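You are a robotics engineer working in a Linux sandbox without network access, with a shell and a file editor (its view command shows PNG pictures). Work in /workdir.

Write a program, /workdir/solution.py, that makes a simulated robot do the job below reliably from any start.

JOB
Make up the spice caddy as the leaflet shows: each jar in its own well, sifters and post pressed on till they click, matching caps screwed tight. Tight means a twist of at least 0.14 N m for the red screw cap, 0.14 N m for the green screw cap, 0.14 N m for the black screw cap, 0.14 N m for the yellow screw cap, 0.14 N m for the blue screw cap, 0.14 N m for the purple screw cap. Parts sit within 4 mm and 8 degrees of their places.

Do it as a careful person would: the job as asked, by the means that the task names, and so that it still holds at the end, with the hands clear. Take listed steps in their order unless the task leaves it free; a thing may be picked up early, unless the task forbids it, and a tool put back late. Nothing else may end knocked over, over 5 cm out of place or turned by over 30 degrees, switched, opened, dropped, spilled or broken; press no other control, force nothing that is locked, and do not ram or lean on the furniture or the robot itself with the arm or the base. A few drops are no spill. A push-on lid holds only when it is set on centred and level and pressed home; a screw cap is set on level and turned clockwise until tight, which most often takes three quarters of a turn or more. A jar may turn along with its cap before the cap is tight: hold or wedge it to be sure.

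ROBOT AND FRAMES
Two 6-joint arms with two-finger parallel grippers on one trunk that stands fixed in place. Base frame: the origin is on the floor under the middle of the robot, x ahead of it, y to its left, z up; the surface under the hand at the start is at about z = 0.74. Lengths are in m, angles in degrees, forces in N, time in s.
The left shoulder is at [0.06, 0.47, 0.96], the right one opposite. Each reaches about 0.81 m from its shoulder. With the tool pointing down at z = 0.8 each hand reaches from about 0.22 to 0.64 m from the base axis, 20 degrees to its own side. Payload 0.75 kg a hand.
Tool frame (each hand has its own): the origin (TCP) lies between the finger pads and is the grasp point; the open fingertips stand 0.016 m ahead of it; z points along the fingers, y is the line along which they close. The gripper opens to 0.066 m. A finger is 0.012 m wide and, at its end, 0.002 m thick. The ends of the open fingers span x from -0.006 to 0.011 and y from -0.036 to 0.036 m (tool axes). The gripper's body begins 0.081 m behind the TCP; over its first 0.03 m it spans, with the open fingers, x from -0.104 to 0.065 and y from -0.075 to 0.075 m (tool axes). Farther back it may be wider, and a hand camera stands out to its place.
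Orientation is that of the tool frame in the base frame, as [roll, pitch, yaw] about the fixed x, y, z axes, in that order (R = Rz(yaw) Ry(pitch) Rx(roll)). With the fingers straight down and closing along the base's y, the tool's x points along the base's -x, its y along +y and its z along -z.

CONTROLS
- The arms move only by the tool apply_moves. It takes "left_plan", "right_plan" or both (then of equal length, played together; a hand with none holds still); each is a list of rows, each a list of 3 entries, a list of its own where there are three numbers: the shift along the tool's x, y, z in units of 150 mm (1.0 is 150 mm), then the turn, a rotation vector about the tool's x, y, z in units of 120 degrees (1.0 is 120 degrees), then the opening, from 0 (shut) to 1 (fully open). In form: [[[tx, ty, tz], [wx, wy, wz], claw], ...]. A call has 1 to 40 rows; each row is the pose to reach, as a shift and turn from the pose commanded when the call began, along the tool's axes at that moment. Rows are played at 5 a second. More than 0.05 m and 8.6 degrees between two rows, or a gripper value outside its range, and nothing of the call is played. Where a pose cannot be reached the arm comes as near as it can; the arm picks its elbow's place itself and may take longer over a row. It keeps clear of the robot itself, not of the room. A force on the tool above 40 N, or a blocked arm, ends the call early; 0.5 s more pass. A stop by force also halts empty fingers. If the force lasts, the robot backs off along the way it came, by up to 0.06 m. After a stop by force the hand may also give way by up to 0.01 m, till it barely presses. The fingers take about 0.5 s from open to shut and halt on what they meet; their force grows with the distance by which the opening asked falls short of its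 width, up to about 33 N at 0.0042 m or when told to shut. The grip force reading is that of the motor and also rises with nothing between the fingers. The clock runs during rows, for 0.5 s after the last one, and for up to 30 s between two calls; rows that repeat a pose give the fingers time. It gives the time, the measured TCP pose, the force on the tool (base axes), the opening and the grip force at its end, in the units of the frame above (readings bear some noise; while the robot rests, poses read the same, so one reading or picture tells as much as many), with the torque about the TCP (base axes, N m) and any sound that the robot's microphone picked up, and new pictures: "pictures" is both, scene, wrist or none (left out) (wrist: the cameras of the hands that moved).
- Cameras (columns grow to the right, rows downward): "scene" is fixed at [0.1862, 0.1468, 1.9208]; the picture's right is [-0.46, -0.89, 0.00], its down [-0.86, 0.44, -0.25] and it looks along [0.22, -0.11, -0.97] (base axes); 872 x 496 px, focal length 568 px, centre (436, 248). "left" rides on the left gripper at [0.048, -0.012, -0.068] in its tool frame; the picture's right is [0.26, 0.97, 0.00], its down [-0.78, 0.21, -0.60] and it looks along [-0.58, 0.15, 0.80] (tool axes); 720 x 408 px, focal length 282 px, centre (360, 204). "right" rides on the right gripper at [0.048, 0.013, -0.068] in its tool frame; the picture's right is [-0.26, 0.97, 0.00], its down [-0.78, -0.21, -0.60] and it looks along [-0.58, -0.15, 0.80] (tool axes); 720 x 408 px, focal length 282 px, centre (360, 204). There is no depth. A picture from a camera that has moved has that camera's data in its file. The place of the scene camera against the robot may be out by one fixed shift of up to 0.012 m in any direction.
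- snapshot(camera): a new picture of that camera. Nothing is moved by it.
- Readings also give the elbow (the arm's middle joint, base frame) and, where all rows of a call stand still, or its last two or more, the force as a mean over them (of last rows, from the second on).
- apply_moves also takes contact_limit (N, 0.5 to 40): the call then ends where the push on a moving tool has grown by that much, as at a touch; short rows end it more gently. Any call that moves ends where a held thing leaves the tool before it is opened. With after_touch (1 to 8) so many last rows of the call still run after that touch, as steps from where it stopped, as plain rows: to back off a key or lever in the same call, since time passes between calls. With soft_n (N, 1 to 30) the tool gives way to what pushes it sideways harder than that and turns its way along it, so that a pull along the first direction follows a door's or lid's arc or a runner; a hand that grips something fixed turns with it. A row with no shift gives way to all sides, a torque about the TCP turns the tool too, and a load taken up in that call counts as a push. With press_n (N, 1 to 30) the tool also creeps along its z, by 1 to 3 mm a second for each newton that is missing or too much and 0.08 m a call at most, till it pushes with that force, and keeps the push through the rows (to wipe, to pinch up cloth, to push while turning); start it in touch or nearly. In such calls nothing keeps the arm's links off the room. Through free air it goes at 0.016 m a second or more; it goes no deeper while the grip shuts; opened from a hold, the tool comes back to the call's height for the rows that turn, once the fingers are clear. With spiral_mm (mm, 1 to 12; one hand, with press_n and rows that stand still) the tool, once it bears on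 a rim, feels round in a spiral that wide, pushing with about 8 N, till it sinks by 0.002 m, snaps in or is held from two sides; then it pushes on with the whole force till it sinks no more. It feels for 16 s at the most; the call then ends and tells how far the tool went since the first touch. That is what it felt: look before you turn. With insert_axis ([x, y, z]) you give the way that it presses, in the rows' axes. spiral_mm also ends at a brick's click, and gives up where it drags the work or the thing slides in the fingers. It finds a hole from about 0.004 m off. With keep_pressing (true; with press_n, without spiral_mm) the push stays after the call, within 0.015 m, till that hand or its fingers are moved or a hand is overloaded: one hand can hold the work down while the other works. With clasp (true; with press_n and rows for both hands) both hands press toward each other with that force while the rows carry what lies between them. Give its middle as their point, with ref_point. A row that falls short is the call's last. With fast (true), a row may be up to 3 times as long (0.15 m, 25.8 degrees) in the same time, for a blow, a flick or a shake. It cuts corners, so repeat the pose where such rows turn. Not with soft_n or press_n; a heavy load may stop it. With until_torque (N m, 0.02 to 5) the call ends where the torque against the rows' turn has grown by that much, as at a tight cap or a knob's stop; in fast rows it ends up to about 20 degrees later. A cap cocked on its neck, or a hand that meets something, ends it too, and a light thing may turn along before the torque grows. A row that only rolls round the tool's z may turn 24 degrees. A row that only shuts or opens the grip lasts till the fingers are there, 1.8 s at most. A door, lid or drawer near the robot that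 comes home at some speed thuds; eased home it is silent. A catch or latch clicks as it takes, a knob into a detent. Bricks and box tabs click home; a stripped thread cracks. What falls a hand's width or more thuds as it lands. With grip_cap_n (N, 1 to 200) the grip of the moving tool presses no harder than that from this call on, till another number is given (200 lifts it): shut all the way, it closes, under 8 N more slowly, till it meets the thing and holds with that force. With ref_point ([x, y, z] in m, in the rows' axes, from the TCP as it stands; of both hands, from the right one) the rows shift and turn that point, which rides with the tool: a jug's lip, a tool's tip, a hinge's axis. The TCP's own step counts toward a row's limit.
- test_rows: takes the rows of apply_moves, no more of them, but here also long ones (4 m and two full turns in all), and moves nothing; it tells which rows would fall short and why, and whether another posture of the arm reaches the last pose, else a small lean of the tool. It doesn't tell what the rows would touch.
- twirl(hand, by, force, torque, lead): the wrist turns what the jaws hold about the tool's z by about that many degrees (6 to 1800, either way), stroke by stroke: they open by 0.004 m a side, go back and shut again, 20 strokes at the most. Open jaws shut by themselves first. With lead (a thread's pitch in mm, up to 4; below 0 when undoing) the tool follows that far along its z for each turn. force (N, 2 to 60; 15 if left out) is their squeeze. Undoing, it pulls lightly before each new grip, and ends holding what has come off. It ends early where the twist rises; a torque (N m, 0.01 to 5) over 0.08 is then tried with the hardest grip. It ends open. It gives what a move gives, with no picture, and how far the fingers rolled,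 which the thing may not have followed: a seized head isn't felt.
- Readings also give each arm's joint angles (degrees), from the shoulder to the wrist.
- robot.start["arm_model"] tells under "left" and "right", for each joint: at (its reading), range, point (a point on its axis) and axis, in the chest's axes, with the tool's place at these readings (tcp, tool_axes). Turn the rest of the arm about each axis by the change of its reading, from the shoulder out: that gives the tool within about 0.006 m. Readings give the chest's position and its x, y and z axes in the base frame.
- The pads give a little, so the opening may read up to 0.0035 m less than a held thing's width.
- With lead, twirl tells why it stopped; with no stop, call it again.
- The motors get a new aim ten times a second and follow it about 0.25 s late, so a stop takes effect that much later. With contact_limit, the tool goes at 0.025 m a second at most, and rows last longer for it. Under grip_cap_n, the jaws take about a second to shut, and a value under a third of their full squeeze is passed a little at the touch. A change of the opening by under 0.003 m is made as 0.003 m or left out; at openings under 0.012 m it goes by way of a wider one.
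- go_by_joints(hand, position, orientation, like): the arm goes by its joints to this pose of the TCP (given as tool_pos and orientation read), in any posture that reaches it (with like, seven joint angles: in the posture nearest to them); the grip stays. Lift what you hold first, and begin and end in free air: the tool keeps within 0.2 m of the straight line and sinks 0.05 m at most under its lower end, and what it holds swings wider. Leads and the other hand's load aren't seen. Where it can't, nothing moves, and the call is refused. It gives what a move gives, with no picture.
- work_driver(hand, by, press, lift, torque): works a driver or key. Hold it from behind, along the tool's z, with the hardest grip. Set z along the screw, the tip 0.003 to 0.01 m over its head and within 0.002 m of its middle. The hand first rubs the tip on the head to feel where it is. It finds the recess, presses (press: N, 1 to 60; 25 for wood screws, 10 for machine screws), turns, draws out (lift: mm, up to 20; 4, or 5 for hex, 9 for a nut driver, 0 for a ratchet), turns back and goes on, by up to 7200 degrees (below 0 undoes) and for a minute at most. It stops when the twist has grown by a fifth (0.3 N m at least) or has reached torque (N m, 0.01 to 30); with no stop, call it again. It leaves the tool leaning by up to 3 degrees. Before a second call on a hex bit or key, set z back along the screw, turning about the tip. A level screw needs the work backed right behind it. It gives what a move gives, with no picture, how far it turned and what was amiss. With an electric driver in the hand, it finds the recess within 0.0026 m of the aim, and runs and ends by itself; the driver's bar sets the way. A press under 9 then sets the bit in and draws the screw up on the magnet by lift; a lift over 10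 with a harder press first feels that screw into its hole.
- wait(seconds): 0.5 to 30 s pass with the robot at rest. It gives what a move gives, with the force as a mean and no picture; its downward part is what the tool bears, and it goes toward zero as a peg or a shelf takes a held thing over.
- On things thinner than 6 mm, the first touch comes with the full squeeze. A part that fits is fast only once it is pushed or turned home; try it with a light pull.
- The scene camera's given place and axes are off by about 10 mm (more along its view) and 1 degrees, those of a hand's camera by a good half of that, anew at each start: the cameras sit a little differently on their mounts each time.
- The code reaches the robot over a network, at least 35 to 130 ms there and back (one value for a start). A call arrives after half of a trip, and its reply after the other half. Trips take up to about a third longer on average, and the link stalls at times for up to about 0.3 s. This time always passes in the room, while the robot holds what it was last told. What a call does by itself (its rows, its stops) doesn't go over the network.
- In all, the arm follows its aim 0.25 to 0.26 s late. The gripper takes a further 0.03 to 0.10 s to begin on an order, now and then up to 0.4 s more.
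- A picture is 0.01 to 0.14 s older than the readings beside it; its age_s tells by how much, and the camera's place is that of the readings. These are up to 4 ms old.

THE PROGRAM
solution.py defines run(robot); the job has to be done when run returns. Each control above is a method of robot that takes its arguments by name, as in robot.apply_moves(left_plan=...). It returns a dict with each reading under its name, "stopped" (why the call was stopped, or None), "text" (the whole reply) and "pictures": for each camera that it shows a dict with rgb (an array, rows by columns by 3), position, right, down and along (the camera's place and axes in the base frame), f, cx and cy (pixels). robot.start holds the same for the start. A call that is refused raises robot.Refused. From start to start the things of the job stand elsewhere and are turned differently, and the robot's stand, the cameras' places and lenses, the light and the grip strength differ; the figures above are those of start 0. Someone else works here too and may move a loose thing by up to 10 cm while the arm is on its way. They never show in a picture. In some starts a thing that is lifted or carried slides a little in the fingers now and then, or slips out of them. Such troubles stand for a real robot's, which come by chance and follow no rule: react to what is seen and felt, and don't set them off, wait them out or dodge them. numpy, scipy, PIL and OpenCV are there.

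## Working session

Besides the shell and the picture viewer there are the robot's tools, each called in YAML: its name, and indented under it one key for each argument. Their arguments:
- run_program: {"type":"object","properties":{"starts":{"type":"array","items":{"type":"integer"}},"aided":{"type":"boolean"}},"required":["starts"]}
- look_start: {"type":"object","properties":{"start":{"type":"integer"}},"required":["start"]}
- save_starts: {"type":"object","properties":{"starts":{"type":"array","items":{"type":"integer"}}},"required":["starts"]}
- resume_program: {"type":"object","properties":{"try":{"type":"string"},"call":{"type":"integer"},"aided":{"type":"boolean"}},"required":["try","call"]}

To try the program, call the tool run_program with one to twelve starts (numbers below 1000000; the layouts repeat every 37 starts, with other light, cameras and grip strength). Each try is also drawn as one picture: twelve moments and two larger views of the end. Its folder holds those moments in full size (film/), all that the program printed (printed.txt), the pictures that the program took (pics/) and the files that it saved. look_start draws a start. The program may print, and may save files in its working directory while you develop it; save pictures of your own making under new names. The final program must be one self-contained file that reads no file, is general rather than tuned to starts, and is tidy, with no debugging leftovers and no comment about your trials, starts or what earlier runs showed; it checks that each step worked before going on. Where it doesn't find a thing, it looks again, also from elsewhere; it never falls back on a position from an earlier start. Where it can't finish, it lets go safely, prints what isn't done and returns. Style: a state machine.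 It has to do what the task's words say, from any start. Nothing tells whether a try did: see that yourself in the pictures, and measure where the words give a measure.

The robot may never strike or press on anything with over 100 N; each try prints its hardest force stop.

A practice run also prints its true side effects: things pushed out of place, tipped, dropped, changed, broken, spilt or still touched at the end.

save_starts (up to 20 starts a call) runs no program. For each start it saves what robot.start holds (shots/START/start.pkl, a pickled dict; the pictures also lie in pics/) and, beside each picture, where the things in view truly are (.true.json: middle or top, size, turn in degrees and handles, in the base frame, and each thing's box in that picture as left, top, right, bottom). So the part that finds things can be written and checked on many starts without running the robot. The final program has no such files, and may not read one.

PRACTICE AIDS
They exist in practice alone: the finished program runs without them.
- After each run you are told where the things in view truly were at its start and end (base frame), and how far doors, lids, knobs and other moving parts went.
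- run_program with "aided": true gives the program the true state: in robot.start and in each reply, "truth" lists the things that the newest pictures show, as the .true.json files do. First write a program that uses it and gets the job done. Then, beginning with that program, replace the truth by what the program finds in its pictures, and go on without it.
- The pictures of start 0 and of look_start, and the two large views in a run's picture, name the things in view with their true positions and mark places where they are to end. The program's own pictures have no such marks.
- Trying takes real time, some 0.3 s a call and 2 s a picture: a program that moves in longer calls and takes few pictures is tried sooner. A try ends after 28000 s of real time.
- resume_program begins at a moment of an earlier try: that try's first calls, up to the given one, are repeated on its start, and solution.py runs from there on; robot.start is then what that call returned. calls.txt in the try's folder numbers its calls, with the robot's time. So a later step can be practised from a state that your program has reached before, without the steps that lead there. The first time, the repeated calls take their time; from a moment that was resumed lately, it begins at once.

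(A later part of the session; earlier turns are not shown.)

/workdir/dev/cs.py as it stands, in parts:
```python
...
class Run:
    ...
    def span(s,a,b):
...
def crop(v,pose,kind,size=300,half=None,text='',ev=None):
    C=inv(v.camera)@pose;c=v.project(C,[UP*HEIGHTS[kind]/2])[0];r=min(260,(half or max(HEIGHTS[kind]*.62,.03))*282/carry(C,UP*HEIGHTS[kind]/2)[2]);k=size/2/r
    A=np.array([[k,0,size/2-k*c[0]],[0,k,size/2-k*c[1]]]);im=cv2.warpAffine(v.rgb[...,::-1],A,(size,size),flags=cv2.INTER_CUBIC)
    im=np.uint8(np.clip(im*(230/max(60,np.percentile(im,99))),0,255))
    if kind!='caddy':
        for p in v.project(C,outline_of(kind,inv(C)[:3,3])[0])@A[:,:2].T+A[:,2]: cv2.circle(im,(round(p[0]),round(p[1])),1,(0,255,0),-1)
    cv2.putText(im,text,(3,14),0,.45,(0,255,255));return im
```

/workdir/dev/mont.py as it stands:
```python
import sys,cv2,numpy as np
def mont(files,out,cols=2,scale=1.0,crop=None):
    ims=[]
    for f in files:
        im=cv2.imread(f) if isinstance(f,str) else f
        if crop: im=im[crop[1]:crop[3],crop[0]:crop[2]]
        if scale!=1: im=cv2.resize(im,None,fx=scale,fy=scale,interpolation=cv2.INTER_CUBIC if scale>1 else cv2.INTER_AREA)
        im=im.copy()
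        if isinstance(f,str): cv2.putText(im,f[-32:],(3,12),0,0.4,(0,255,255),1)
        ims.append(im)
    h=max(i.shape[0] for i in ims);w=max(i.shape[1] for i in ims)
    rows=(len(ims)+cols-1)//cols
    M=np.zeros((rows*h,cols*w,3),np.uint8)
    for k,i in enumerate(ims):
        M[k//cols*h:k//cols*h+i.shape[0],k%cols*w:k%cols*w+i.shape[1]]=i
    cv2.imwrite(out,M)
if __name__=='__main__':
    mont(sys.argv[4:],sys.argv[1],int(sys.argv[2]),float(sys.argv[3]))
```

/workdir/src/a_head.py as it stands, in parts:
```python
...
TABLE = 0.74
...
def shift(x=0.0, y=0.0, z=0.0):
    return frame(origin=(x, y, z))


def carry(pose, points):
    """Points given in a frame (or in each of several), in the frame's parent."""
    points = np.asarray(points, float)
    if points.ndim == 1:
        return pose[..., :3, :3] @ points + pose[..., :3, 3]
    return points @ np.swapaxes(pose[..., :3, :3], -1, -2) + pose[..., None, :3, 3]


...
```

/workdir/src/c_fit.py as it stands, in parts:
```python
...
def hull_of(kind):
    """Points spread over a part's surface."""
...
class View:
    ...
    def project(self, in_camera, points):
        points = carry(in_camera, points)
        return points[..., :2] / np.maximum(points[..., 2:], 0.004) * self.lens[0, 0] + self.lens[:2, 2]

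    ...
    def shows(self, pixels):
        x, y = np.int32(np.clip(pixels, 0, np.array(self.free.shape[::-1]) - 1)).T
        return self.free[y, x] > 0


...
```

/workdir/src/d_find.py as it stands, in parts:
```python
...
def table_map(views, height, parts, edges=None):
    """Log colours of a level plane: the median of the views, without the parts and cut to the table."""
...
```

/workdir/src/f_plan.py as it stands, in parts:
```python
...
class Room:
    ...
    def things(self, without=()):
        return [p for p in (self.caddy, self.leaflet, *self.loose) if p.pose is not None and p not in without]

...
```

```bash
cd /workdir; cat src/c_fit.py
```

```text
# ---------------------------------------------------------------- what the parts look like

# Type size of each spice's name, in mm.
TYPE_SIZE = {"caddy": dict(zip(SPICES, (13.17, 13.12, 9.85, 11.92, 13.46, 10.9))),
             "jar": dict(zip(SPICES, (8.95, 11.48, 5.94, 7.1, 8.35, 6.53))),
             "cap": dict(zip(SPICES, (9.25, 11.22, 6.27, 7.61, 8.78, 7.0)))}
LABEL_HEIGHT, LABEL_HALF, LABEL_OUT, CADDY_LABEL_ROW = 0.058, (0.0175, 0.012), 0.0224, 0.083
PROFILES = {"sifter": ((0, .0186), (.001, .0189), (.0108, .0189), (SIFTER_TOP, .0181)),
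            "cap": ((0, .0226), (.001, .023), (.024, .023), (CAP_TOP, .0227)),
            "post": POST_PROFILE,
            "neck": ((JAR_BODY, .019), (.0955, .019), (.096, .0165), (JAR_TOP, .0165))}
HEIGHTS = {"caddy": CADDY_TOP, "jar": JAR_TOP, "sifter": SIFTER_TOP, "cap": CAP_TOP, "post": POST_TOP}


def print_at(origin, across, down, pitch):
    """The map from a stencil's (x, y, 1) to points of a part."""
    return np.c_[np.r_[across, 0] * pitch, np.r_[down, 0] * pitch, np.r_[origin, 1]]


@lru_cache(None)
def prints_of(kind, name):
    """The words on a part and their places; a part without a name is known by its outline alone."""
    flat = (1, 0, 0), (0, -1, 0)
    if kind == "caddy":
        return [(spice, print_at((well[0], np.sign(well[1]) * CADDY_LABEL_ROW, CADDY_TOP), *flat,
                                 TYPE_SIZE[kind][spice] / 2e4)) for spice, well in WELLS.items()]
    if not name:
        return []
    if kind == "jar":
        front = print_at((0, -LABEL_OUT, LABEL_HEIGHT), (1, 0, 0), -UP, TYPE_SIZE[kind][name] / 2e4)
        return [(name, frame(turn(2, k * np.pi / 2)) @ front) for k in range(4)]
    if kind == "cap":
        return [(name, print_at(UP * (CAP_TOP + 0.0007), *flat, TYPE_SIZE[kind][name] / 2e4))]
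    return [(DOTS, print_at(UP * (SIFTER_TOP + 0.0005), *flat, 0.001))]


def label_outline(eye):
    """Points and tangents along the borders of those of a jar's labels that face the eye."""
    along = np.linspace(-0.8, 0.8, 7)
    spots = np.r_[grid(along, (-1, 1)), grid((-1, 1), along[::2])] * LABEL_HALF
    points = np.c_[spots[:, 0], np.full(len(spots), -LABEL_OUT), spots[:, 1] + LABEL_HEIGHT]
    tangents = np.eye(3)[[0] * 14 + [2] * 8]
    faces = turn(2, np.arange(4) * np.pi / 2)
    faces = faces[(unit(eye - faces @ (0, -LABEL_OUT, LABEL_HEIGHT)) * faces[:, :, 1]).sum(1) < -0.25]
    return [(v @ faces.transpose(0, 2, 1)).reshape(-1, 3) for v in (points, tangents)]


def turned_outline(profile, eye):
    """Points and tangents of the visible contour of a part that is round about its z."""
    (z, r), domed = np.array(profile).T, profile is POST_PROFILE
    bearing, distance = np.arctan2(eye[1], eye[0]), np.hypot(eye[0], eye[1]) + 1e-9
    run = np.r_[0, np.cumsum(np.hypot(np.diff(z), np.diff(r)))]
    heights = np.interp(np.arange(0.002, run[-1] - 0.001, 0.004), run, z)
    radii, slopes = np.interp(heights, z, r), (np.diff(r) / np.diff(z))[np.searchsorted(z, heights) - 1]
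    grazing = (radii + slopes * (eye[2] - heights)) / distance
    side = abs(grazing) < 0.98
    points, tangents = [], []
    for sign in (1, -1):
        out = turn(2, bearing + sign * np.arccos(grazing[side]))[:, :, 0]
        points.append(out * radii[side, None] + UP * heights[side, None])
        tangents.append(out * slopes[side, None] + UP)
    around = turn(2, np.arange(32) * np.pi / 16)
    rings = np.zeros((32, len(z)), bool)
    rings[:, 0], rings[:, -1] = True, not domed
    facing = (around[:, :2, 0] @ eye[:2])[:, None] > r[1:] + np.diff(r) / np.diff(z) * (eye[2] - z[1:])
    rings[:, 1:-1] = np.diff(facing, axis=1) & domed
    rings[:, 1] |= domed and distance < 0.4 * eye[2]
    at, k = rings.nonzero()
    points.append(around[at, :, 0] * r[k, None] + UP * z[k, None])
    tangents.append(around[at, :, 1])
    points, tangents = np.concatenate(points), np.concatenate(tangents)
    rays = points[:, None] + unit(eye - points)[:, None] * np.geomspace(0.002, 0.16, 24)[:, None]
    inside = norm(rays[..., :2], axis=2) < np.interp(rays[..., 2], z, r, 0, 0) - 0.0001
    return points[~inside.any(1)], tangents[~inside.any(1)]


def outline_of(kind, eye):
    """Points and tangents of those edges of a part that show clearly from the eye."""
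    points, tangents = turned_outline(PROFILES["neck" if kind == "jar" else kind], eye)
    beyond = unit(points[:, :2]) @ unit(eye[:2]) < 0.3
    if kind == "jar":
        return [np.r_[a, b[beyond & (points[:, 2] > 0.09)]] for a, b in zip(label_outline(eye), (points, tangents))]
    clear = beyond | (points[:, 2] < SIFTER_TOP) | (kind != "sifter")
    return points[clear], tangents[clear]


@lru_cache(None)
def hull_of(kind):
    """Points spread over a part's surface."""
    if kind == "caddy":
        points = grid(np.linspace(-1, 1, 17), np.linspace(-1, 1, 13), (0.15, 1))
        return points[abs(points[:, :2]).max(1) == 1] * np.r_[CADDY_HALF, CADDY_TOP]
    if kind == "leaflet":
        return grid((0,), (-1.05, 1.05), (0, 2)) * (0, *LEAFLET_HALF[::-1]) @ turn(1, LEAFLET_LEAN).T
    if kind == "jar":
        body = grid((-1, 0, 1), (-1, 0, 1), np.linspace(0, 1, 4)) * (JAR_HALF, JAR_HALF, JAR_BODY)
        return np.r_[body, hull_of("neck")]
    z, r = np.array(PROFILES[kind]).T
    heights = np.linspace(z[0], z[-1], 2 + int((z[-1] - z[0]) / 0.012))
    around = turn(2, np.arange(12) * np.pi / 6)[:, :, 0]
    return np.concatenate([around * np.interp(h, z, r) + UP * h for h in heights])


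def centre_of(kind, pose):
    return carry(pose, UP * HEIGHTS[kind] / 2)


def floor_of(kind, pose):
    """The height of a part's lowest point above the table."""
    return carry(pose, hull_of(kind))[..., 2].min(-1) - TABLE


# ---------------------------------------------------------------- views and pose fitting

FINGER_SECTIONS = ((0.016, -0.004, 0.008, 0.003), (0.0, -0.012, 0.012, 0.010),
                   (-0.02, -0.02, 0.02, 0.02), (-0.04, -0.026, 0.024, 0.03),
                   (-0.055, -0.03, 0.027, 0.034), (-0.08, -0.03, 0.027, 0.036))
EDGE_WEIGHT, GLOSS_WITHIN, GLOSS_GAIN = 0.35, 0.098, 0.3
LINEAR = np.float32((np.arange(256) / 255) ** 2.2)


class View:
    """A hand camera's picture, with the arm's readings at the time."""

    def __init__(self, arm, picture):
        self.arm, self.read, self.width = arm, arm.read, arm.width
        self.rgb = np.ascontiguousarray(picture["rgb"], np.uint8)
        self.lens = np.array([[picture["f"], 0, picture["cx"] - 0.5],
                              [0, picture["f"], picture["cy"] - 0.5], [0, 0, 1]])
        self.grey = LINEAR[self.rgb] @ np.float32([0.3, 0.45, 0.25])
        self.words = self.dots = None
        self.place()

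    def place(self):
        """Works out where the camera was, and which pixels the fingers leave free."""
        self.tool = self.arm.tool_at(self.read)
        self.camera = self.tool @ self.arm.mount
        self.free = np.zeros(self.grey.shape, np.uint8)
        self.free[2:-2, 2:-2] = 1
        for sign in (1, -1):
            self.mask([(x, sign * (self.width / 2 + y), z) for z, *xs, thick in FINGER_SECTIONS
                       for x in xs for y in (0, 1.3 * thick)])

    def mask(self, points):
        """Leaves out what is hidden behind the hull of points that ride with the tool."""
        cv2.fillConvexPoly(self.free, cv2.convexHull(np.int32(self.project(inv(self.arm.mount), points))), 0)

    def project(self, in_camera, points):
        points = carry(in_camera, points)
        return points[..., :2] / np.maximum(points[..., 2:], 0.004) * self.lens[0, 0] + self.lens[:2, 2]

    def rays(self, pixels):
        return np.c_[pixels, np.ones(len(pixels))] @ (self.camera[:3, :3] @ inv(self.lens)).T

    def shows(self, pixels):
        x, y = np.int32(np.clip(pixels, 0, np.array(self.free.shape[::-1]) - 1)).T
        return self.free[y, x] > 0


class Evidence:
    """Demands on a part's pose from one view: each point is to project onto a line."""

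    def __init__(self, view, pose):
        self.view, self.in_camera, self.rows = view, inv(view.camera) @ pose, np.zeros((0, 8))
        self.prints = self.prints_due = self.edges = self.edges_due = 0

    def add(self, points, normals, pixels, weight, turned=False):
        """Points of a turned contour stay where they are when the part spins."""
        each = np.ones(len(points))
        rows = np.c_[points, normals, (normals * pixels).sum(1), weight * each, turned * each]
        self.rows = np.r_[self.rows, rows]

    @property
    def telling(self):
        return self.prints > 0.3 or self.edges > max(12, 0.5 * self.edges_due)

    def of_prints(self):
        self.rows = self.rows[self.rows[:, 6] > EDGE_WEIGHT]
        return self

    def linearised(self, in_camera):
        """Weighted misses, and their change with a twist of the part in the camera's frame."""
        points, normals, lines, weights, turned = np.split(self.rows, (3, 5, 6, 7), axis=1)
        points = np.where(turned, points @ turn(2, yaw_of(inv(self.in_camera) @ in_camera)), points)
        misses = (normals * self.view.project(in_camera, points)).sum(1) - lines[:, 0]
        p = carry(in_camera, points)
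        scale = self.view.lens[0, 0] / np.maximum(p[:, 2:], 0.004)
        pull = np.c_[normals, -(normals * p[:, :2]).sum(1) / p[:, 2]] * scale
        weights = weights / np.hypot(0.25, 0.00015 * scale)
        return misses * weights[:, 0], np.c_[np.cross(p, pull), pull] * weights


def match_print(found, name, layout, reach):
    """Looks for a print within reach (px) of its place, if it faces the camera and is large enough."""
    plane = found.in_camera[:3] @ layout
    if plane[2, 2] < 0.03 or unit(np.cross(plane[:, 0], plane[:, 1])) @ unit(plane[:, 2]) < 0.2:
        return
    homography = found.view.lens @ plane
    ends = mapped(homography, [(0, 0), (1, 0), (0, 1)])
    stretch = norm(inv((ends[1:] - ends[0]).T), axis=1)
    if stretch[0] < (1.6 if name == DOTS else 4) and stretch[1] < (1.6 if name == DOTS else 5):
        margin = np.int32(np.clip(stretch * reach, 3, 40))
        (match_dots if name == DOTS else match_word)(found, name, layout, homography, margin)


def match_word(found, name, layout, homography, margin):
    """Measures where each half of a word is, as it is seen or else with its shading evened out."""
    view, half = found.view, stencil(name)[1]
    part = half - (half[0] // 2, 0)
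    spots = [s for s in (part - half, half - part)
             if view.shows(mapped(homography, s + grid((-.9, 0, .9), (-.9, .9)) * part)).all()]
    if not spots:
        return
    found.prints_due += len(spots) / 2
    model = as_seen(name, homography)
    pairs = [(cut_out(view.grey, homography @ slide(*spot), part + margin), cut_out(model, slide(*half + spot), part))
             for spot in spots]
    maps = [cv2.matchTemplate(window, piece, cv2.TM_CCOEFF_NORMED) for window, piece in pairs]
    for k, (window, piece) in enumerate(pairs):
        if maps[k].max() < 0.8:
            evened = window / ground_of(window, name), piece - ground_of(piece, name)
            maps[k] = max(maps[k], cv2.matchTemplate(*evened, cv2.TM_CCOEFF_NORMED), key=np.max)
    score, common = peak_of(sum(cv2.dilate(m, None) + m for m in maps) / (2 * len(maps)))
    corner = np.maximum(np.int32(np.round(common)) - 3, 0)
    for spot, scores in zip(spots, maps):
        best, at = peak_of(scores[corner[1]:corner[1] + 7, corner[0]:corner[0] + 7])
        if min(score, best) > 0.62:
            pixel = mapped(homography, spot + corner + at - margin)
            found.add([(layout @ np.r_[spot, 1])[:3]] * 2, np.eye(2), np.array([pixel] * 2), 1.0)
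            found.prints += min(1.0, (best - 0.55) / 0.3) / 2


def match_dots(found, name, layout, homography, margin):
    """Measures where each of the sifter's holes is, however it is spun."""
    view, margin = found.view, margin.max()
    if not view.shows(mapped(homography, DOT_SPOTS * 1.25)).all():
        return
    found.prints_due += 1
    tries = []
    for spin in turn(2, DOT_SPINS):
        window = dark_spots(cut_out(view.grey, homography @ spin, stencil(name)[1] + margin))
        model = dark_spots(as_seen(name, homography @ spin))
        score, at = peak_of(cv2.matchTemplate(window, model, cv2.TM_CCOEFF_NORMED))
        tries.append((score, mapped(spin, DOT_SPOTS + at - margin)))
    score, spots = max(tries, key=by_cost)
    if score < 0.6:
        return
    cells = grid(np.arange(-6, 7), np.arange(-6, 7)) / 2
    for _ in range(3):
        patches = cv2.remap(view.grey, np.float32(mapped(homography, spots[:, None] + cells)), None, cv2.INTER_LINEAR)
        dark = np.maximum(0, 0.9 * np.percentile(patches, 70, 1)[:, None] - patches) * (norm(cells, axis=1) < 2.95)
        spots = spots + dark @ cells / (dark.sum(1)[:, None] + 1e-9)
    spin = turn(2, np.angle(np.vdot(DOT_SPOTS @ (1, 1j), spots @ (1, 1j))))
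    points = np.c_[DOT_SPOTS, np.ones(9)] @ (layout[:3] @ spin).T
    found.add(np.repeat(points, 2, 0), np.tile(np.eye(2), (9, 1)), np.repeat(mapped(homography, spots), 2, 0), 1.5)
    found.prints += min(1.0, (score - 0.5) / 0.3)


def colour_steps(colour):
    """How sharply the colour changes along each search line; hue counts more than shade."""
    change = (colour[:, 4:] - colour[:, :-4]) / (colour.mean(1, keepdims=True) + 0.02)
    return norm(change - 0.5 * change.mean(2, keepdims=True), axis=2)


def redness_steps(colour):
    """How sharply each search line leaves the post's red wood, going outward."""
    redness = cv2.GaussianBlur(np.log((colour[..., 0] + 0.002) / (colour[..., 1] + 0.002)), (7, 1), 1.3)
    wood = np.clip((redness - np.percentile(redness, 75) + 0.3) / 0.2, 0, 1)
    drop = np.maximum(redness[:, :-4] - redness[:, 4:], 0) * np.pad(wood, ((0, 0), (2, 0)), "edge")[:, :-6]
    return 0.25 * np.log1p(drop / 0.1)


def match_edges(found, kind, reach):
    view, in_camera = found.view, found.in_camera
    points, tangents = outline_of(kind, inv(in_camera)[:3, 3])
    pixels = view.project(in_camera, points)
    along = unit(view.project(in_camera, points + 1e-4 * tangents) - pixels)
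    outward = pixels - view.project(in_camera, UP * np.clip(points, 0.012, HEIGHTS[kind] - 0.012))
    normals = along[:, ::-1] * (1, -1)
    normals[(normals * outward).sum(1) < 0] *= -1
    seen = view.shows(pixels + 4 * normals) & view.shows(pixels - 4 * normals)
    if not seen.any():
        return
    points, pixels, along, normals = points[seen], pixels[seen], along[seen], normals[seen]
    steps = np.arange(-reach - 2, reach + 2.1, 0.5)
    line = pixels[:, None] + normals[:, None] * steps[:, None]
    colour = sum(LINEAR[cv2.remap(view.rgb, np.float32(line + along[:, None] * aside), None,
                                  cv2.INTER_LINEAR, borderMode=cv2.BORDER_REPLICATE)]
                 for aside in (-1.5, -0.5, 0.5, 1.5)) / 4
    strength, steps = colour_steps(colour), steps[2:-2]
    if kind == "post":
        glossy = carry(in_camera, points)[:, 2:] < GLOSS_WITHIN
        strength = np.where(glossy, GLOSS_GAIN * np.log1p(strength / 0.3),
                            redness_steps(colour) + 0.1 * np.log1p(strength / 0.1))
    peaks = (strength[:, 1:-1] >= strength[:, 2:]) & (strength[:, 1:-1] > strength[:, :-2])
    best = 1 + (peaks * strength[:, 1:-1] * np.exp(-0.5 * (steps[1:-1] / reach) ** 2)).argmax(1)
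    before, top, after = (strength[np.arange(len(best)), best + k] for k in (-1, 0, 1))
    good = peaks.any(1) & (top > 0.09)
    offsets = steps[best] + 0.25 * (before - after) / np.minimum(before + after - 2 * top, -1e-6)
    found.add(points[good], normals[good], (pixels + normals * offsets[:, None])[good], EDGE_WEIGHT,
              kind != "jar" or points[good, 2] > JAR_BODY)
    close = abs(offsets) < max(1.2, 0.0006 * view.lens[0, 0] / max(centre_of(kind, in_camera)[2], 0.05))
    found.edges += (np.minimum(1, top / 0.2) * good * close).sum()
    found.edges_due += len(good)


def evidence_of(view, kind, name, pose, reach):
    """Looks for a part's prints and outline within reach (mm) of where the pose puts them."""
    found = Evidence(view, pose)
    if kind != "caddy" and not view.shows(view.project(found.in_camera, hull_of(kind))).any():
        return found
    depth = max(centre_of(kind, found.in_camera)[2], 0.12 if kind == "caddy" else 0.07)
    pixels = max(2, round(reach * 0.001 * view.lens[0, 0] / depth))
    for word, layout in prints_of(kind, name):
        match_print(found, word, layout, pixels)
    if kind == "post" or (kind != "caddy" and reach <= 4 and (found.prints or not found.prints_due)):
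        match_edges(found, kind, pixels)
    return found


def adjoint(pose):
    rotation = pose[:3, :3]
    return np.block([[rotation, np.zeros((3, 3))], [np.cross(pose[:3, 3], rotation.T).T, rotation]])


# How far a pose may be from its prior: three turns (rad) and three shifts (m).
LOOSE = np.array([0.15, 0.15, 0.3, 0.02, 0.02, 0.02])
FLAT = np.array([1e-4, 1e-4, 0.3, 0.02, 0.02, 1e-5])
RESTING = np.array([0.02, 0.02, 0.2, 0.01, 0.01, 0.0015])
HELD = np.array([0.02, 0.15, 0.06, 0.004, 0.001, 0.004])


def solve_pose(evidence, pose, prior, axes, spread, slack=1.0):
    """The pose that suits the evidence and lies within spread of the prior in the frame axes."""
    evidence = [e for e in evidence if len(e.rows)]
    for _ in range(3):
        lhs = np.diag(spread ** -2.0)
        rhs = -lhs @ to_twist(inv(axes) @ pose @ inv(prior) @ axes)
        for e in evidence:
            misses, slopes = e.linearised(inv(e.view.camera) @ pose)
            slopes = slopes @ adjoint(inv(e.view.camera) @ axes)
            trusted = slopes.T / (1 + (misses / (1.5 * slack)) ** 2)
            lhs, rhs = lhs + trusted @ slopes, rhs - trusted @ misses
        pose = axes @ from_twist(np.linalg.solve(lhs, rhs)) @ inv(axes) @ pose
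    return pose


class Fit:
    """A part's pose, refined against some views, and how well they bear it out."""

    def __init__(self, views, kind, name, prior, reaches=(5, 3, 2), spread=LOOSE, axes=None):
        if axes is None:
            axes = frame(origin=centre_of(kind, prior))
        self.kind, self.name, self.pose = kind, name, prior
        for reach in reaches:
            self.evidence = [evidence_of(v, kind, name, self.pose, reach) for v in views]
            self.pose = solve_pose(self.evidence, self.pose, prior, axes, spread, reach / 2)
        self.prints, self.prints_due, self.edges, self.edges_due = np.sum(
            [(0, 0, 0, 0)] + [(e.prints, e.prints_due, e.edges, e.edges_due) for e in self.evidence], 0)
        self.witnesses, self.moved = sum(e.telling for e in self.evidence), norm((self.pose - prior)[:3, 3])
        self.outline = self.edges / (self.edges_due + 5)
        self.support = self.prints + (self.edges - 0.3 * self.edges_due) / 20


def best_fit(views, part, priors, reach, spread, axes=None):
    """The fit from that one of several priors which the views bear out best."""
    fits = [Fit(views, part.kind, part.name, prior, (reach, min(reach, 4), 2, 2), spread, axes) for prior in priors]
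    return max(fits, key=by_support)


def calibrate(arms, poses, sightings):
    """Adjusts the arms' errors and the parts' poses together; the first pose is the caddy's.

    sightings holds pairs of an index into poses and the evidence of one view.
    """
    size = len(ERROR_SPREAD)
    first = {arm: size * i for i, arm in enumerate(arms)}
    spread = np.r_[np.tile(ERROR_SPREAD, len(arms)), FLAT * 10, np.tile(LOOSE, len(poses) - 1)]
    for slack in (30, 8, 3, 1.5, 1.5):
        lhs, rhs, cameras = np.diag(spread ** -2.0), np.zeros(len(spread)), {}
        rhs[:size * len(arms)] = np.concatenate([-arm.errors / ERROR_SPREAD ** 2 for arm in arms])
        for index, e in sightings:
            arm = e.view.arm
            if e.view not in cameras:
                camera = arm.camera_at(e.view.read, arm.errors)
                cameras[e.view] = camera, np.transpose(
                    [to_twist(inv(arm.camera_at(e.view.read, arm.errors + step)) @ camera) * 1e5
                     for step in np.eye(size) * 1e-5])
            camera, by_errors = cameras[e.view]
            misses, slopes = e.linearised(inv(camera) @ poses[index])
            slopes = slopes @ np.c_[by_errors, adjoint(inv(camera) @ frame(origin=poses[index][:3, 3]))]
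            trusted = slopes.T / (1 + (misses / slack) ** 2)
            at = np.r_[first[arm] + np.arange(size), size * len(arms) + 6 * index + np.arange(6)]
            lhs[np.ix_(at, at)] += trusted @ slopes
            rhs[at] -= trusted @ misses
        step = np.linalg.solve(lhs, rhs)
        for arm in arms:
            arm.errors = arm.errors + step[first[arm]:first[arm] + size]
        poses = [frame(from_rotvec(v[:3]) @ pose[:3, :3], pose[:3, 3] + v[3:])
                 for pose, v in zip(poses, step[size * len(arms):].reshape(-1, 6))]
    return poses
```

```bash
cd /workdir; cp -r src src_bak_032; wc -l dry_c.txt dry_d.txt; tail -n2 dry_c.txt dry_d.txt | cut -c1-200; nproc; cat build.py dev/tail.py; cat dev/ed.py
```

```text
  29 dry_c.txt
  29 dry_d.txt
  58 total
==> dry_c.txt <==
427 OK  35 70s (0.24, 0.69)  
428 OK  32 72s (0.2, 0.64)  

==> dry_d.txt <==
727 OK  35 65s (0.24, 0.69) moved paprika jar  
728 OK  32 55s (0.24, 0.69) moved paprika sifter  
2
"""python3 build.py [final | resume TRY CALL]"""
import glob,sys,re
s='\n\n'.join(open(f).read().rstrip()+'\n' for f in sorted(glob.glob('/workdir/src/*.py')))
if 'final' in sys.argv: s=''.join(l for l in s.splitlines(True) if not l.rstrip().endswith('#D'))
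else:
    s+=open('/workdir/dev/tail.py').read()
    if 'resume' in sys.argv: s=s.replace('RESUME = None','RESUME = (%r, %s)'%tuple(sys.argv[2:4]))
compile(s,'solution.py','exec');open('/workdir/solution.py','w').write(s);print(len(s.splitlines()),'lines')


# ======== development harness (not part of the final program)
import pickle as _pk, time as _tm, traceback as _tb, resource as _rs
np.set_printoptions(suppress=True, linewidth=220)
_S = dict(n=0, t=0, truth={}, log=None, cases=[], replies=[], room=None)
_COL = dict(zip(SPICES, 'purple blue yellow black green red'.split()))


def _true(kind, name, pose):
    key = {'caddy': 'spice caddy', 'jar': f'square {name.lower()} jar', 'sifter': 'sifter', 'post': 'post'}.get(kind) or _COL.get(name, '') + ' screw cap'
    c = carry(pose, UP * .029) if kind == 'caddy' else centre_of(kind, pose)
    ts = [t for t in _S['truth'] if key in t['name']]
    if not ts: return ''
    t = min(ts, key=lambda t: norm(t['centre'] - c))
    return ' err%s tt%d' % (((c - t['centre']) * 1e3).round().astype(int), t['tilt'])


def _fmt(a):
    if isinstance(a, Fit):
        return 'p%.1f/%.1f o%.2f/%d w%d %s t%.1f' % (a.prints, a.prints_due, a.outline, a.edges_due, a.witnesses, centre_of(a.kind, a.pose).round(4), tilt_of(a.pose)) + _true(a.kind, a.name, a.pose) + ' #%d' % getattr(a, 'case', -1)
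    if isinstance(a, Room):
        return '\n' + '\n'.join(f'      {p} {p.centre.round(3)} t{tilt_of(p.pose):.0f}' + _true(p.kind, p.name, p.pose) for p in a.things() if p.kind != 'leaflet')
    return str(a)


def D(*a):
    if a[0] == 'TROUBLE': _S['tr'] = _S.get('tr', 0) + 1
    print(_S['n'], '%.0f' % _S['t'], *map(_fmt, a), file=_S['log'], flush=True)


_vinit = View.__init__
def _vi(s, arm, picture):
    _vinit(s, arm, picture); s.n = _S['n']
View.__init__ = _vi
_bf = best_fit
def best_fit(views, part, priors, reach, spread, axes=None):
    f = _bf(views, part, priors, reach, spread, axes); f.case = len(_S['cases'])
    _S['cases'].append(dict(kind=part.kind, name=part.name, priors=np.array(priors), reach=reach, spread=spread, axes=axes, pose=f.pose,
                            views=[(v.n, v.arm.side, v.read, v.width, v.arm.errors, v.arm.given_mount, v.lens, cv2.imencode('.png', v.free)[1]) for v in views]))
    return f
_jinit = Job.__init__
def _ji(s, robot):
    _jinit(s, robot); _S['job'] = s
Job.__init__ = _ji


class _Rb:
    def __init__(s, r): s.r, s.start, s.Refused = r, r.start, r.Refused
    def apply_moves(s, **k):
        if _tm.time() - _T0 > LIMIT or _S['n'] > STOP or _S.get('tr', 0) > 20: raise TimeoutError('dev limit')
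        r = s.r.apply_moves(**k); _S['n'] += 1; _S['t'] = r['time']
        if r.get('truth'): _S['truth'] = r['truth']
        _S['replies'].append({a: b for a, b in r.items() if a not in ('pictures', 'text')})
        if r.get('heard') or r['stopped']: D('   !!', r.get('heard'), r['stopped'])
        return r


def _dump():
    j = _S['job']; r = j.room
    _pk.dump(dict(cases=_S['cases'], replies=_S['replies'], rooms=_S.setdefault('rooms', [])), open('dump.pkl', 'wb'))


_choose = Job.choose
def choose(s):
    r = s.room
    _S.setdefault('rooms', []).append(dict(n=_S['n'], mapped=s.mapped, parts=[dict(vars(p)) for p in (r.caddy, r.leaflet, *r.loose)], edges=(r.front, r.wall), pads=[p.pose for p in r.pads], at_work=[a.side for a in s.scout.at_work],
                                           arms=[{k: v for k, v in vars(a).items() if k in ('errors', 'given_mount', 'aim', 'bias', 'read', 'claw')} for a in s.arms]))
    _dump()
    return _choose(s)
Job.choose = choose
_run = run
RESUME = None
_T0, LIMIT, STOP = _tm.time(), 5400, 3000


def _restore(s):
    d = [x for x in _pk.load(open(f'/workdir/runs/{RESUME[0]}/dump.pkl', 'rb'))['rooms'] if x['n'] == RESUME[1]][0]; r = s.room
    for p, v in zip((r.caddy, r.leaflet, *r.loose), d['parts']): vars(p).update(v)
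    for a, v in zip(s.arms, d['arms']): vars(a).update(v)
    (r.front, r.wall), r.pads, s.mapped = d['edges'], [Part('pad', pose=p) for p in d['pads']], d['mapped']
    s.scout.at_work = {a for a in s.arms if a.side in d['at_work']}; _S['n'] = RESUME[1]


def run(robot):
    _S['log'] = open('log.txt', 'w'); t0 = _tm.time(); rb = _Rb(robot)
    if RESUME:
        rb.start = dict(rb.start, pictures=_pk.load(open('/workdir/shots/0/start.pkl', 'rb'))['pictures'])
        def _jr(s, robot): _ji(s, robot); _restore(s)
        Job.__init__ = _jr
    try: _run(rb)
    except Exception:
        D(_tb.format_exc()); print(_tb.format_exc()[-100:])
    finally:
        D('END real %.0f cpu %.0f rss %.0f' % (_tm.time() - t0, _tm.process_time(), _rs.getrusage(0).ru_maxrss / 1e3)); _dump()
import glob
def sub(f,a,b,n=1):
    f=f if '/' in f else glob.glob(f'/workdir/src/{f}_*.py')[0]
    s=open(f).read();assert s.count(a)>=1 and (n==0 or s.count(a)==n),(f,a,s.count(a));open(f,'w').write(s.replace(a,b))
def cut(f,a,b,new):
    f=f if '/' in f else glob.glob(f'/workdir/src/{f}_*.py')[0]
    s=open(f).read();i=s.index(a);j=s.index(b,i+1) if b else len(s);open(f,'w').write(s[:i]+new+s[j:])
```

```bash
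cd /workdir; cat src/b_print.py | cut -c1-160 | sed -n 1,193p | grep -v '^    "' | head -170; cat dev/dry.py
```

```text
# ---------------------------------------------------------------- prints

# Bold sans capitals: the advance and the pen's strokes, in hundredths of the type size.
LETTERS = {
}
KERNED, KERNING, LETTER_HEIGHT = ("PA", "TA", "LT"), 7.4, 68.8
CAMERA_BLUR, DARK_WORD = 0.8, "MUSTARD"
DOTS, DOT_RADIUS, DOT_SPINS = "DOTS", 1.9, rad(np.arange(0, 45, 7.5))
DOT_SPOTS = np.r_[[(0, 0)], turn(2, np.arange(8) * np.pi / 4)[:, :2, 0] * 9.16]


@lru_cache(None)
def artwork(name):
    if name == DOTS:
        art = np.full((281, 281), 255, np.uint8)
        for x, y in DOT_SPOTS * 10:
            cv2.circle(art, (round(140 + x), round(140 + y)), round(DOT_RADIUS * 10), 0, -1)
        return art
    strokes, pen = [], 0.0
    for i, letter in enumerate(name):
        advance, path = LETTERS[letter]
        strokes += [np.array([p.split(",") for p in stroke.split()], float) + (pen, 0)
                    for stroke in path.split("|")]
        pen += advance - KERNING * (name[i:i + 2] in KERNED)
    half = np.array([round(pen) + 40, 130])
    art = np.zeros(2 * half[::-1] + 1, np.uint8)
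    lines = [np.int32(np.round((s - (pen / 2, LETTER_HEIGHT / 2)) * (2, -2) + half)) for s in strokes]
    cv2.polylines(art, lines, False, 255, 26)
    art[abs(np.arange(len(art)) - half[1]) > LETTER_HEIGHT] = 0
    return 255 - art if name == DARK_WORD else art


@lru_cache(None)
def stencil(name):
    art = cv2.GaussianBlur(np.float32(artwork(name)), (0, 0), 4)
    rows, columns = (np.array(art.shape) // 2) % 10
    small = np.ascontiguousarray(art[rows::10, columns::10])
    return small, np.array([12, 12] if name == DOTS else [small.shape[1] // 2 - 2, 9])


def slide(x, y):
    return np.array([[1.0, 0, x], [0, 1, y], [0, 0, 1]])


def mapped(homography, points):
    out = np.asarray(points, float) @ homography[:, :2].T + homography[:, 2]
    return out[..., :2] / out[..., 2:]


def cut_out(image, homography, half):
    size = tuple(int(2 * h + 1) for h in half)
    return cv2.warpPerspective(image, homography @ slide(-half[0], -half[1]), size,
                               flags=cv2.INTER_LINEAR | cv2.WARP_INVERSE_MAP)


def as_seen(name, homography):
    sheet, half = stencil(name)
    ends = mapped(homography, [(0, 0), (1, 0), (0, 1)])
    taps = grid(np.arange(-7, 8), np.arange(-7, 8))[:, ::-1] @ (ends[1:] - ends[0])
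    kernel = np.exp(-(taps ** 2).sum(1) / (2 * CAMERA_BLUR ** 2)).reshape(15, 15)
    return middle_of(cv2.filter2D(sheet, -1, kernel / kernel.sum()), half)


def dark_spots(image):
    around = cv2.morphologyEx(image, cv2.MORPH_CLOSE, cv2.getStructuringElement(cv2.MORPH_ELLIPSE, (7, 7)))
    return cv2.GaussianBlur(np.minimum(1 - image / (around + 1e-6), 0.6), (0, 0), 0.8)


def ground_of(image, name):
    return cv2.morphologyEx(image, cv2.MORPH_CLOSE if name == DARK_WORD else cv2.MORPH_OPEN, np.ones((9, 9))) + 1e-3


def middle_of(image, half):
    row, column = np.array(image.shape[:2]) // 2
    return image[row - half[1]:row + half[1] + 1, column - half[0]:column + half[0] + 1]


def standardised(rows):
    rows = np.float32(rows).reshape(len(rows), -1)
    return unit(rows - rows.mean(1, keepdims=True))


def peak_of(scores):
    _, best, _, (x, y) = cv2.minMaxLoc(scores)
    if not (0 < x < scores.shape[1] - 1 and 0 < y < scores.shape[0] - 1):
        return 0.0, np.array([x, y], float)
    before, after = scores[[y, y - 1], [x - 1, x]], scores[[y, y + 1], [x + 1, x]]
    return best, (x, y) + 0.5 * (before - after) / (before + after - 2 * best - 1e-9)


STRIP = (24, 6)


@lru_cache(None)
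def word_bank():
    strips, keys = [], []
    for name, flip, slant, length, offset in itertools.product(
            SPICES, (1, -1), np.linspace(-1.2, 1.2, 9), (39, 41.5, 44), (-0.8, 0, 0.8)):
        sheet, half = stencil(name)
        to_sheet = np.array([[flip * 2 * (half[0] - 2.5) / length, flip * slant * 2, 0],
                             [0, flip * 2, 0], [0, 0, 1]]) @ slide(offset, 0)
        soft = cv2.GaussianBlur(np.pad(sheet, 30, "edge"), (0, 0), half[0] / 28, sigmaY=1.8)
        strips.append(cut_out(soft, slide(*np.array(soft.shape[::-1]) // 2) @ to_sheet, STRIP))
        keys.append((name, inv(to_sheet)))
    return standardised(strips), keys


def long_blobs(grey):
    blobs, finder = [], cv2.MSER_create(2, 20, 1200, 0.6)
    for blur, step in ((0.9, 1), (1.7, 1), (3.0, 2), (5.0, 3)):
        soft = cv2.GaussianBlur(grey, (0, 0), blur)[::step, ::step]
        regions = list(finder.detectRegions(np.uint8(255 * np.sqrt(soft / soft.max())))[0])
        darker = cv2.morphologyEx(np.log(soft + 0.002), cv2.MORPH_BLACKHAT, cv2.getStructuringElement(2, (13, 13)))
        for least in (0.1, 0.18, 0.3):
            _, labels, boxes, _ = cv2.connectedComponentsWithStats(np.uint8(darker > least), connectivity=4)
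            regions += [np.argwhere(labels[y:y + h, x:x + w].T == k) + (x, y)
                        for k, (x, y, w, h, area) in enumerate(boxes) if 40 < area < 600]
        for pixels in regions:
            middle, axes, spread = cv2.PCACompute2(np.float32(pixels) * step, None)
            length, height = np.sqrt(12 * np.maximum(spread.ravel(), 0))
            if length > 14 and 2.3 * height < length < 16 * height:
                (x, y), (c, s) = middle[0], axes[0]
                blobs.append(np.array([[c, -s, x], [s, c, y], [0, 0, 1]]) @ np.diag([length / 42, height / 7.5, 1]))
    return blobs


def read_words(grey):
    blobs, (bank, keys), words = long_blobs(grey), word_bank(), []
    if not blobs:
        return words
    scores = standardised([cut_out(grey, blob, STRIP) for blob in blobs]) @ bank.T
    scores = scores.reshape(len(blobs), len(SPICES), -1)
    tried = []
    for flat in np.argsort(-scores.max(2), axis=None):
        i, j = divmod(flat, len(SPICES))
        if scores[i, j].max() < 0.68 or len(tried) > 150:
            break
        near = [k for k, spot in tried if abs(spot - blobs[i][:2, 2]).max() < 5]
        if near.count(j) >= 2 or len(near) >= 5:
            continue
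        tried.append((j, blobs[i][:2, 2]))
        name, to_strip = keys[j * scores.shape[2] + scores[i, j].argmax()]
        words.append(aligned_word(grey, name, blobs[i] @ to_strip))
    kept = []
    for word in sorted(words, key=lambda w: -w[0]):
        least = 0.48 if word[1] == DARK_WORD else 0.62
        if word[0] > least and all(norm(word[2][:2, 2] - k[2][:2, 2]) > 8 for k in kept):
            kept.append(word)
    return kept


def aligned_word(grey, name, homography):
    half = stencil(name)[1]
    try:
        _, warp = cv2.findTransformECC(
            as_seen(name, homography), cut_out(grey, homography, half + 8),
            np.float32(slide(8, 8)[:2]), cv2.MOTION_AFFINE, (3, 15, 1e-3), None, 1)
    except cv2.error:
        return 0.0, name, homography
    homography = homography @ slide(*(-half - 8)) @ np.vstack([warp, (0, 0, 1)]) @ slide(*half)
    pair = np.float32([as_seen(name, homography), cut_out(grey, homography, half)])
    whole, letters = standardised(pair), pair[:, :, 5:-5]
    letters = standardised(letters - letters.mean(2, keepdims=True))
    return float(min(whole[0] @ whole[1], letters[0] @ letters[1])), name, homography


"""python3 dev/dry.py a b [v] : kinematic dry run of the job on made-up layouts"""
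import sys,os,traceback as _tb
sys.path.insert(0,'/workdir/dev')
import cs
from cs import *
L=pickle.load(open('/workdir/dev/lay.pkl','rb'))
def origin(r): return shift(round((r['edges'][0]-.245)/.05)*.05+.245,round((r['edges'][1]-.694)/.05)*.05+.694,0)
def pads(r): return sorted(r['pads'],key=lambda p:-p[1,3])
RS=list(L.values())
def gap(a,b):
    return min(distance_to(b.kind,carry(inv(b.pose)@a.pose,hull_of(a.kind))).min(),distance_to(a.kind,carry(inv(a.pose)@b.pose,hull_of(b.kind))).min() if b.kind!='leaflet' else 1)
def fits(room,p,leaning=False):
    h=carry(p.pose,hull_of(p.kind))
    if h[:,1].max()>room.wall or p.centre[0]<room.front+.02 or p.centre[1]<room.wall-TABLE_WIDTH+.02: return False
    for q in room.things([p]):
        flat=max(tilt_of(p.pose),tilt_of(q.pose))<25
        if norm(q.pose[:3,3]-p.pose[:3,3])<.35 and gap(p,q)<(-.002 if leaning and q.kind=='caddy' else -.005 if q.kind=='leaflet' else .017 if flat else .002): return False
    return True
def rest(room,p):
    h=carry(p.pose,hull_of(p.kind));g=room.ground(h)
    if np.ptp(g): return False
    p.pose=shift(z=g[0]-h[:,2].min())@p.pose;return True
def make(seed,room):
    R=np.random.default_rng(seed);pick=lambda:RS[R.integers(len(RS))]
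    o=origin(pick());room.front,room.wall=o[:2,3];rel=lambda r,P:o@inv(origin(r))@P
    while True:
        a,b,c,d=pick(),pick(),pick(),pick()
        room.pads=[Part('pad',pose=rel(a,pads(a)[0])),Part('pad',pose=rel(b,pads(b)[1]))]
        room.caddy.pose=rel(c,c['parts'][0]['pose'])@shift(*R.normal(0,.005,2));room.leaflet.pose=rel(d,d['parts'][1]['pose'])
        rim=carry(room.caddy.pose,hull_of('caddy'))
        if min(distance_to('pad',carry(inv(p.pose),rim)*(1,1,0)).min() for p in room.pads)>.02 and distance_to('leaflet',carry(inv(room.leaflet.pose),rim)).min()>.01: break
    for i,p in sorted(enumerate(room.loose),key=lambda x:(x[1].name!='MUSTARD',x[1].kind!='post')):
        for _ in range(3000):
            r=pick();src=r['parts'][2+i]['pose'];k=p.kind in('sifter','cap');t=tilt_of(src)
            leaning=p.kind=='jar' and 20<t<82 and distance_to('caddy',carry(inv(r['parts'][0]['pose'])@src,hull_of('jar'))).min()<.006
            if leaning:
                p.pose=room.caddy.pose@shift(y=R.normal(0,.02))@inv(r['parts'][0]['pose'])@src
                if abs(carry(inv(room.caddy.pose),p.centre)[1])>.085: continue
            else:
                p.pose=room.pads[k].pose@inv(pads(r)[k])@src
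                if t<3 or abs(t-90)<1.5:
                    c=p.centre;p.pose=shift(*c+np.r_[R.normal(0,.012,2),0])@frame(turn(2,R.uniform(-3.2,3.2) if t<3 else R.normal(0,.25)))@shift(*-c)@p.pose
                    if not rest(room,p): continue
            if fits(room,p,leaning) and (seed<400 or min(norm((p.centre-s)[:2]) for s in SHOULDERS.values())<.723): break
        else: raise RuntimeError('no place')
    return R
class Fake(Arm):
    def __init__(s,robot,side):
        a=RS[0]['arms'][side=='left'];s.robot,s.side,s.shoulder,s.errors,s.given_mount=robot,side,SHOULDERS[side],RS[robot.seed%37]['arms'][side=='left']['errors'],a['given_mount']
        s.claw,s.held,s.in_hand,s.sounds,s.shunned,s.way_back,s.wedging=1.,None,None,'',[],None,False
        s.read=s.joints_for(frame(pointing(0),s.shoulder*(1,.93,1)+(.24,0,.07)));s.aim,s.bias,s.width,s.force,s.inner=s.read,SAG,WIDEST,np.zeros(3),0
    def play(s,aims,**k): s.width=max(s.claw*WIDEST,s.inner if s.claw==0 else 0)
    def follow(s,path,step=0): s.read=s.aim=np.array(path[-1])
    def creep(s,goal,way,point=TCP,**k): s.read=s.aim=s.joints_for(goal);return 0.
    def press(s,*a): pass
    def view(s): return None
class Eye(Scout):
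    def update(s,part,views,spread=0): return NS(evidence=[NS(telling=True)])
    def examine(s,*a,**k): pass
    def check_hold(s,arm): return True
cs.Arm,cs.Scout=Fake,Eye
class Dry(Job):
    def grip(s,goal,width): s.arm.inner=width;Job.grip(s,goal,width)
    def approach(s):
        p=s.part
        if p is s.victim:
            s.victim=None;old=p.pose
            for _ in range(200):
                d=s.R.uniform(.03,.1);p.pose=shift(*turn(2,s.R.uniform(0,7))[:2,0]*d)@levelled(old)
                if rest(s.room,p) and fits(s.room,p): s.note.append(f'moved {p}');return s.choose
            p.pose=old
        return Job.approach(s)
    def insert(s):
        s.hover(HOVER[s.part.kind]);s.lower(0);s.let_go();s.part.pose=s.room.seat_of(s.part)
        if s.part.kind=='cap': s.reach_cap();s.part.pose=shift(z=-.005)@s.part.pose;s.arm.creep(s.round_cap(),-UP);s.let_go()
        s.part.done=True;return s.choose
    def search(s): s.part.failures+=9;return s.choose
def dry(seed,v=False,victims=.0):
    j=Dry(NS(Refused=Trouble,seed=seed));j.mapped=True;j.R=make(seed,j.room);j.note=[];j.victim=j.room.loose[j.R.integers(19)] if j.R.random()<victims else None
    cs.D=(lambda *a:print(*a)) if v else (lambda *a:0);state=j.choose;tr=[];t0=time.process_time();j.start=[(p,p.pose) for p in j.room.loose]
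    while state!=j.finish:
        try:
            if v: print('STATE',state.__name__,j.part,j.arm.side,j.part.pose is not None and j.part.centre.round(3))
            state=state()
        except Exception as e:
            if not isinstance(e,Trouble): _tb.print_exc()
            if v: print('TROUBLE',e)
            tr.append(f'{j.part}: {str(e)[9:30]}');state=j.setback(e)
    bad=[(str(p),(p.centre-(j.room.front,j.room.wall,0)).round(3).tolist(),int(tilt_of(p.pose)),round(min(norm((p.centre-s)[:2]) for s in SHOULDERS.values()),3),p.moves) for p in j.room.loose if not p.done and p.failures+p.moves and p.pose is not None]
    print(seed,'OK ' if all(p.done for p in j.room.loose) else 'BAD',j.rounds,'%.0fs'%(time.process_time()-t0),(float(round(j.room.front,2)),float(round(j.room.wall,2))),*j.note,{k:tr.count(k) for k in tr} or '',bad or '',flush=True);return j
def draw(room,f='/workdir/v/room.png',marks=()):
    im=np.full((620,1100,3),255,np.uint8);P=lambda p:(int(620-p[1]*800),int(760-p[0]*800))
    for s in SHOULDERS.values(): cv2.circle(im,P(s),int(.6*800),(220,220,220));cv2.circle(im,P(s),int(.72*800),(235,235,235))
    for pad in room.pads: cv2.polylines(im,[np.array([P(c) for c in carry(pad.pose,np.array([[1,1,0],[1,-1,0],[-1,-1,0],[-1,1,0]])*np.r_[PAD_HALF,0])])],True,(150,150,150))
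    cv2.line(im,P((room.front,room.wall)),P((room.front,-.6)),(0,0,0));cv2.line(im,P((room.front,room.wall)),P((1,room.wall)),(0,0,0))
    for p in room.things():
        cv2.polylines(im,[cv2.convexHull(np.array([P(c) for c in carry(p.pose,hull_of(p.kind))]))],True,{'jar':(0,0,255),'cap':(0,150,0),'sifter':(255,0,0)}.get(p.kind,(200,0,200)))
        if not p.done and p.name: cv2.putText(im,p.name[:3],P(p.centre+(0,.012,0)),0,.35,(0,0,0))
    for m in marks: cv2.circle(im,P(m),2,(0,160,255),-1)
    cv2.imwrite(f,im)
if __name__=='__main__':
    for seed in range(int(sys.argv[1]),int(sys.argv[2])): dry(seed,'v' in sys.argv,1. if 'p' in sys.argv else 0)
```

```bash
cd /workdir; cat > dev/t403.py <<'E'
from cs import *
import pickle
r=Run('032_start403')
vs=r.span(677,760)
room,arms=r.room(677)
print(len(vs))
others=room.things()
for k in (4,8,12,len(vs)):
    col=table_map(vs[:k],.012,others,(room.front,room.wall))
    cv2.imwrite(f'/workdir/v/m{k}.png',np.uint8(np.clip((np.exp(col)-3)*1.4,0,255))[...,::-1])
mont([f'/workdir/v/m{k}.png' for k in (4,8,12,len(vs))],'/workdir/v/a.png',4,2.)
E
cd dev; python3 t403.py
```

```text
41
```

View /workdir/v/a.png

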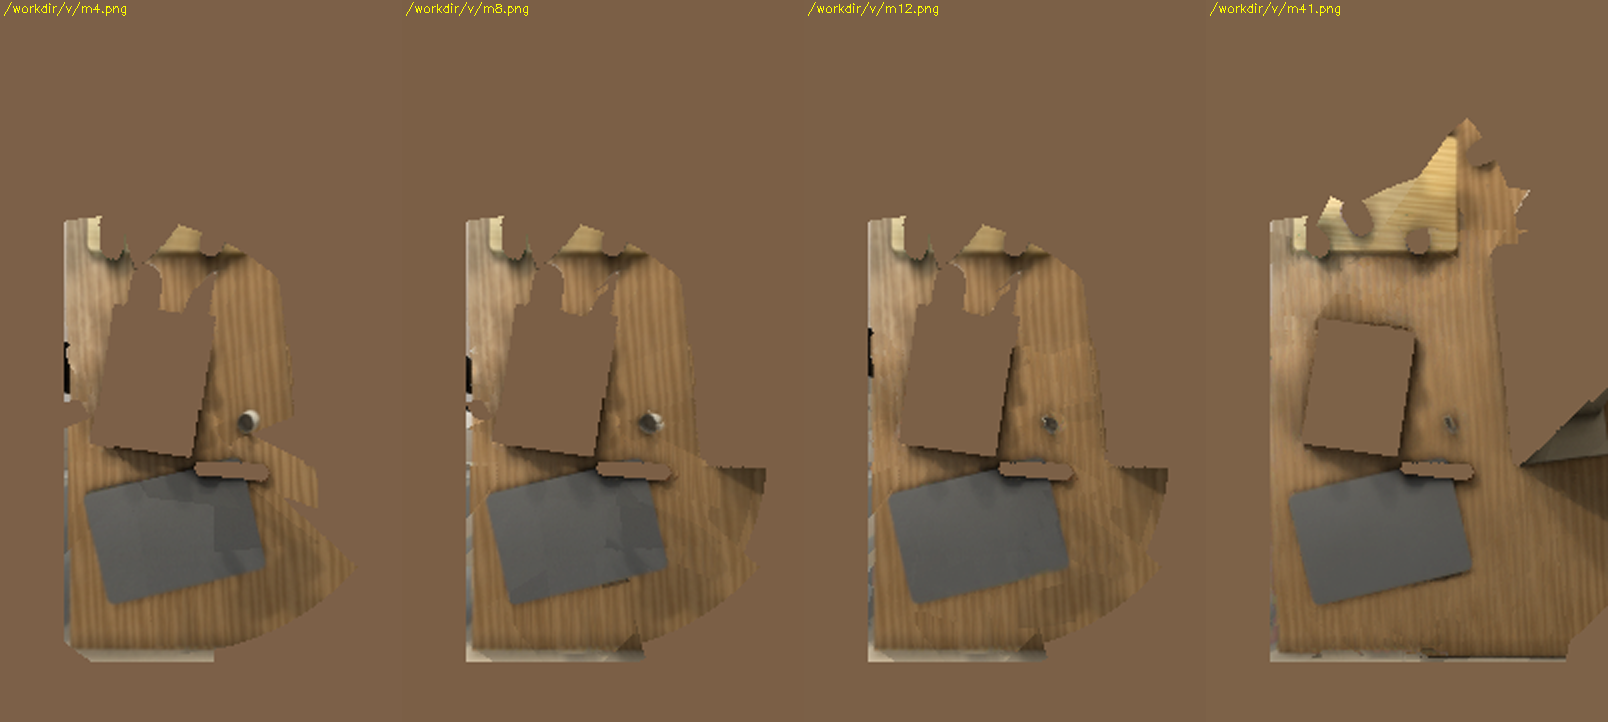

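```bash
cd /workdir; cat > dev/t403.py <<'E'
from cs import *
r=Run('032_start403')
vs=r.span(677,953)
P=shift(.615,.24,TABLE+.01);ims=[]
vs=[v for v in vs if v.shows(v.project(inv(v.camera),carry(P,hull_of('cap')))).all()]
vs.sort(key=lambda v:norm(v.camera[:3,3]-P[:3,3]))
for v in vs[:24]:
    ims.append(crop(v,P,'caddy',240,.04,f'{v.n} {(v.camera[:3,3]-P[:3,3]).round(2)}'))
mont(ims,'/workdir/v/a.png',6)
E
cd dev; python3 t403.py
```

```text
(no output)
```

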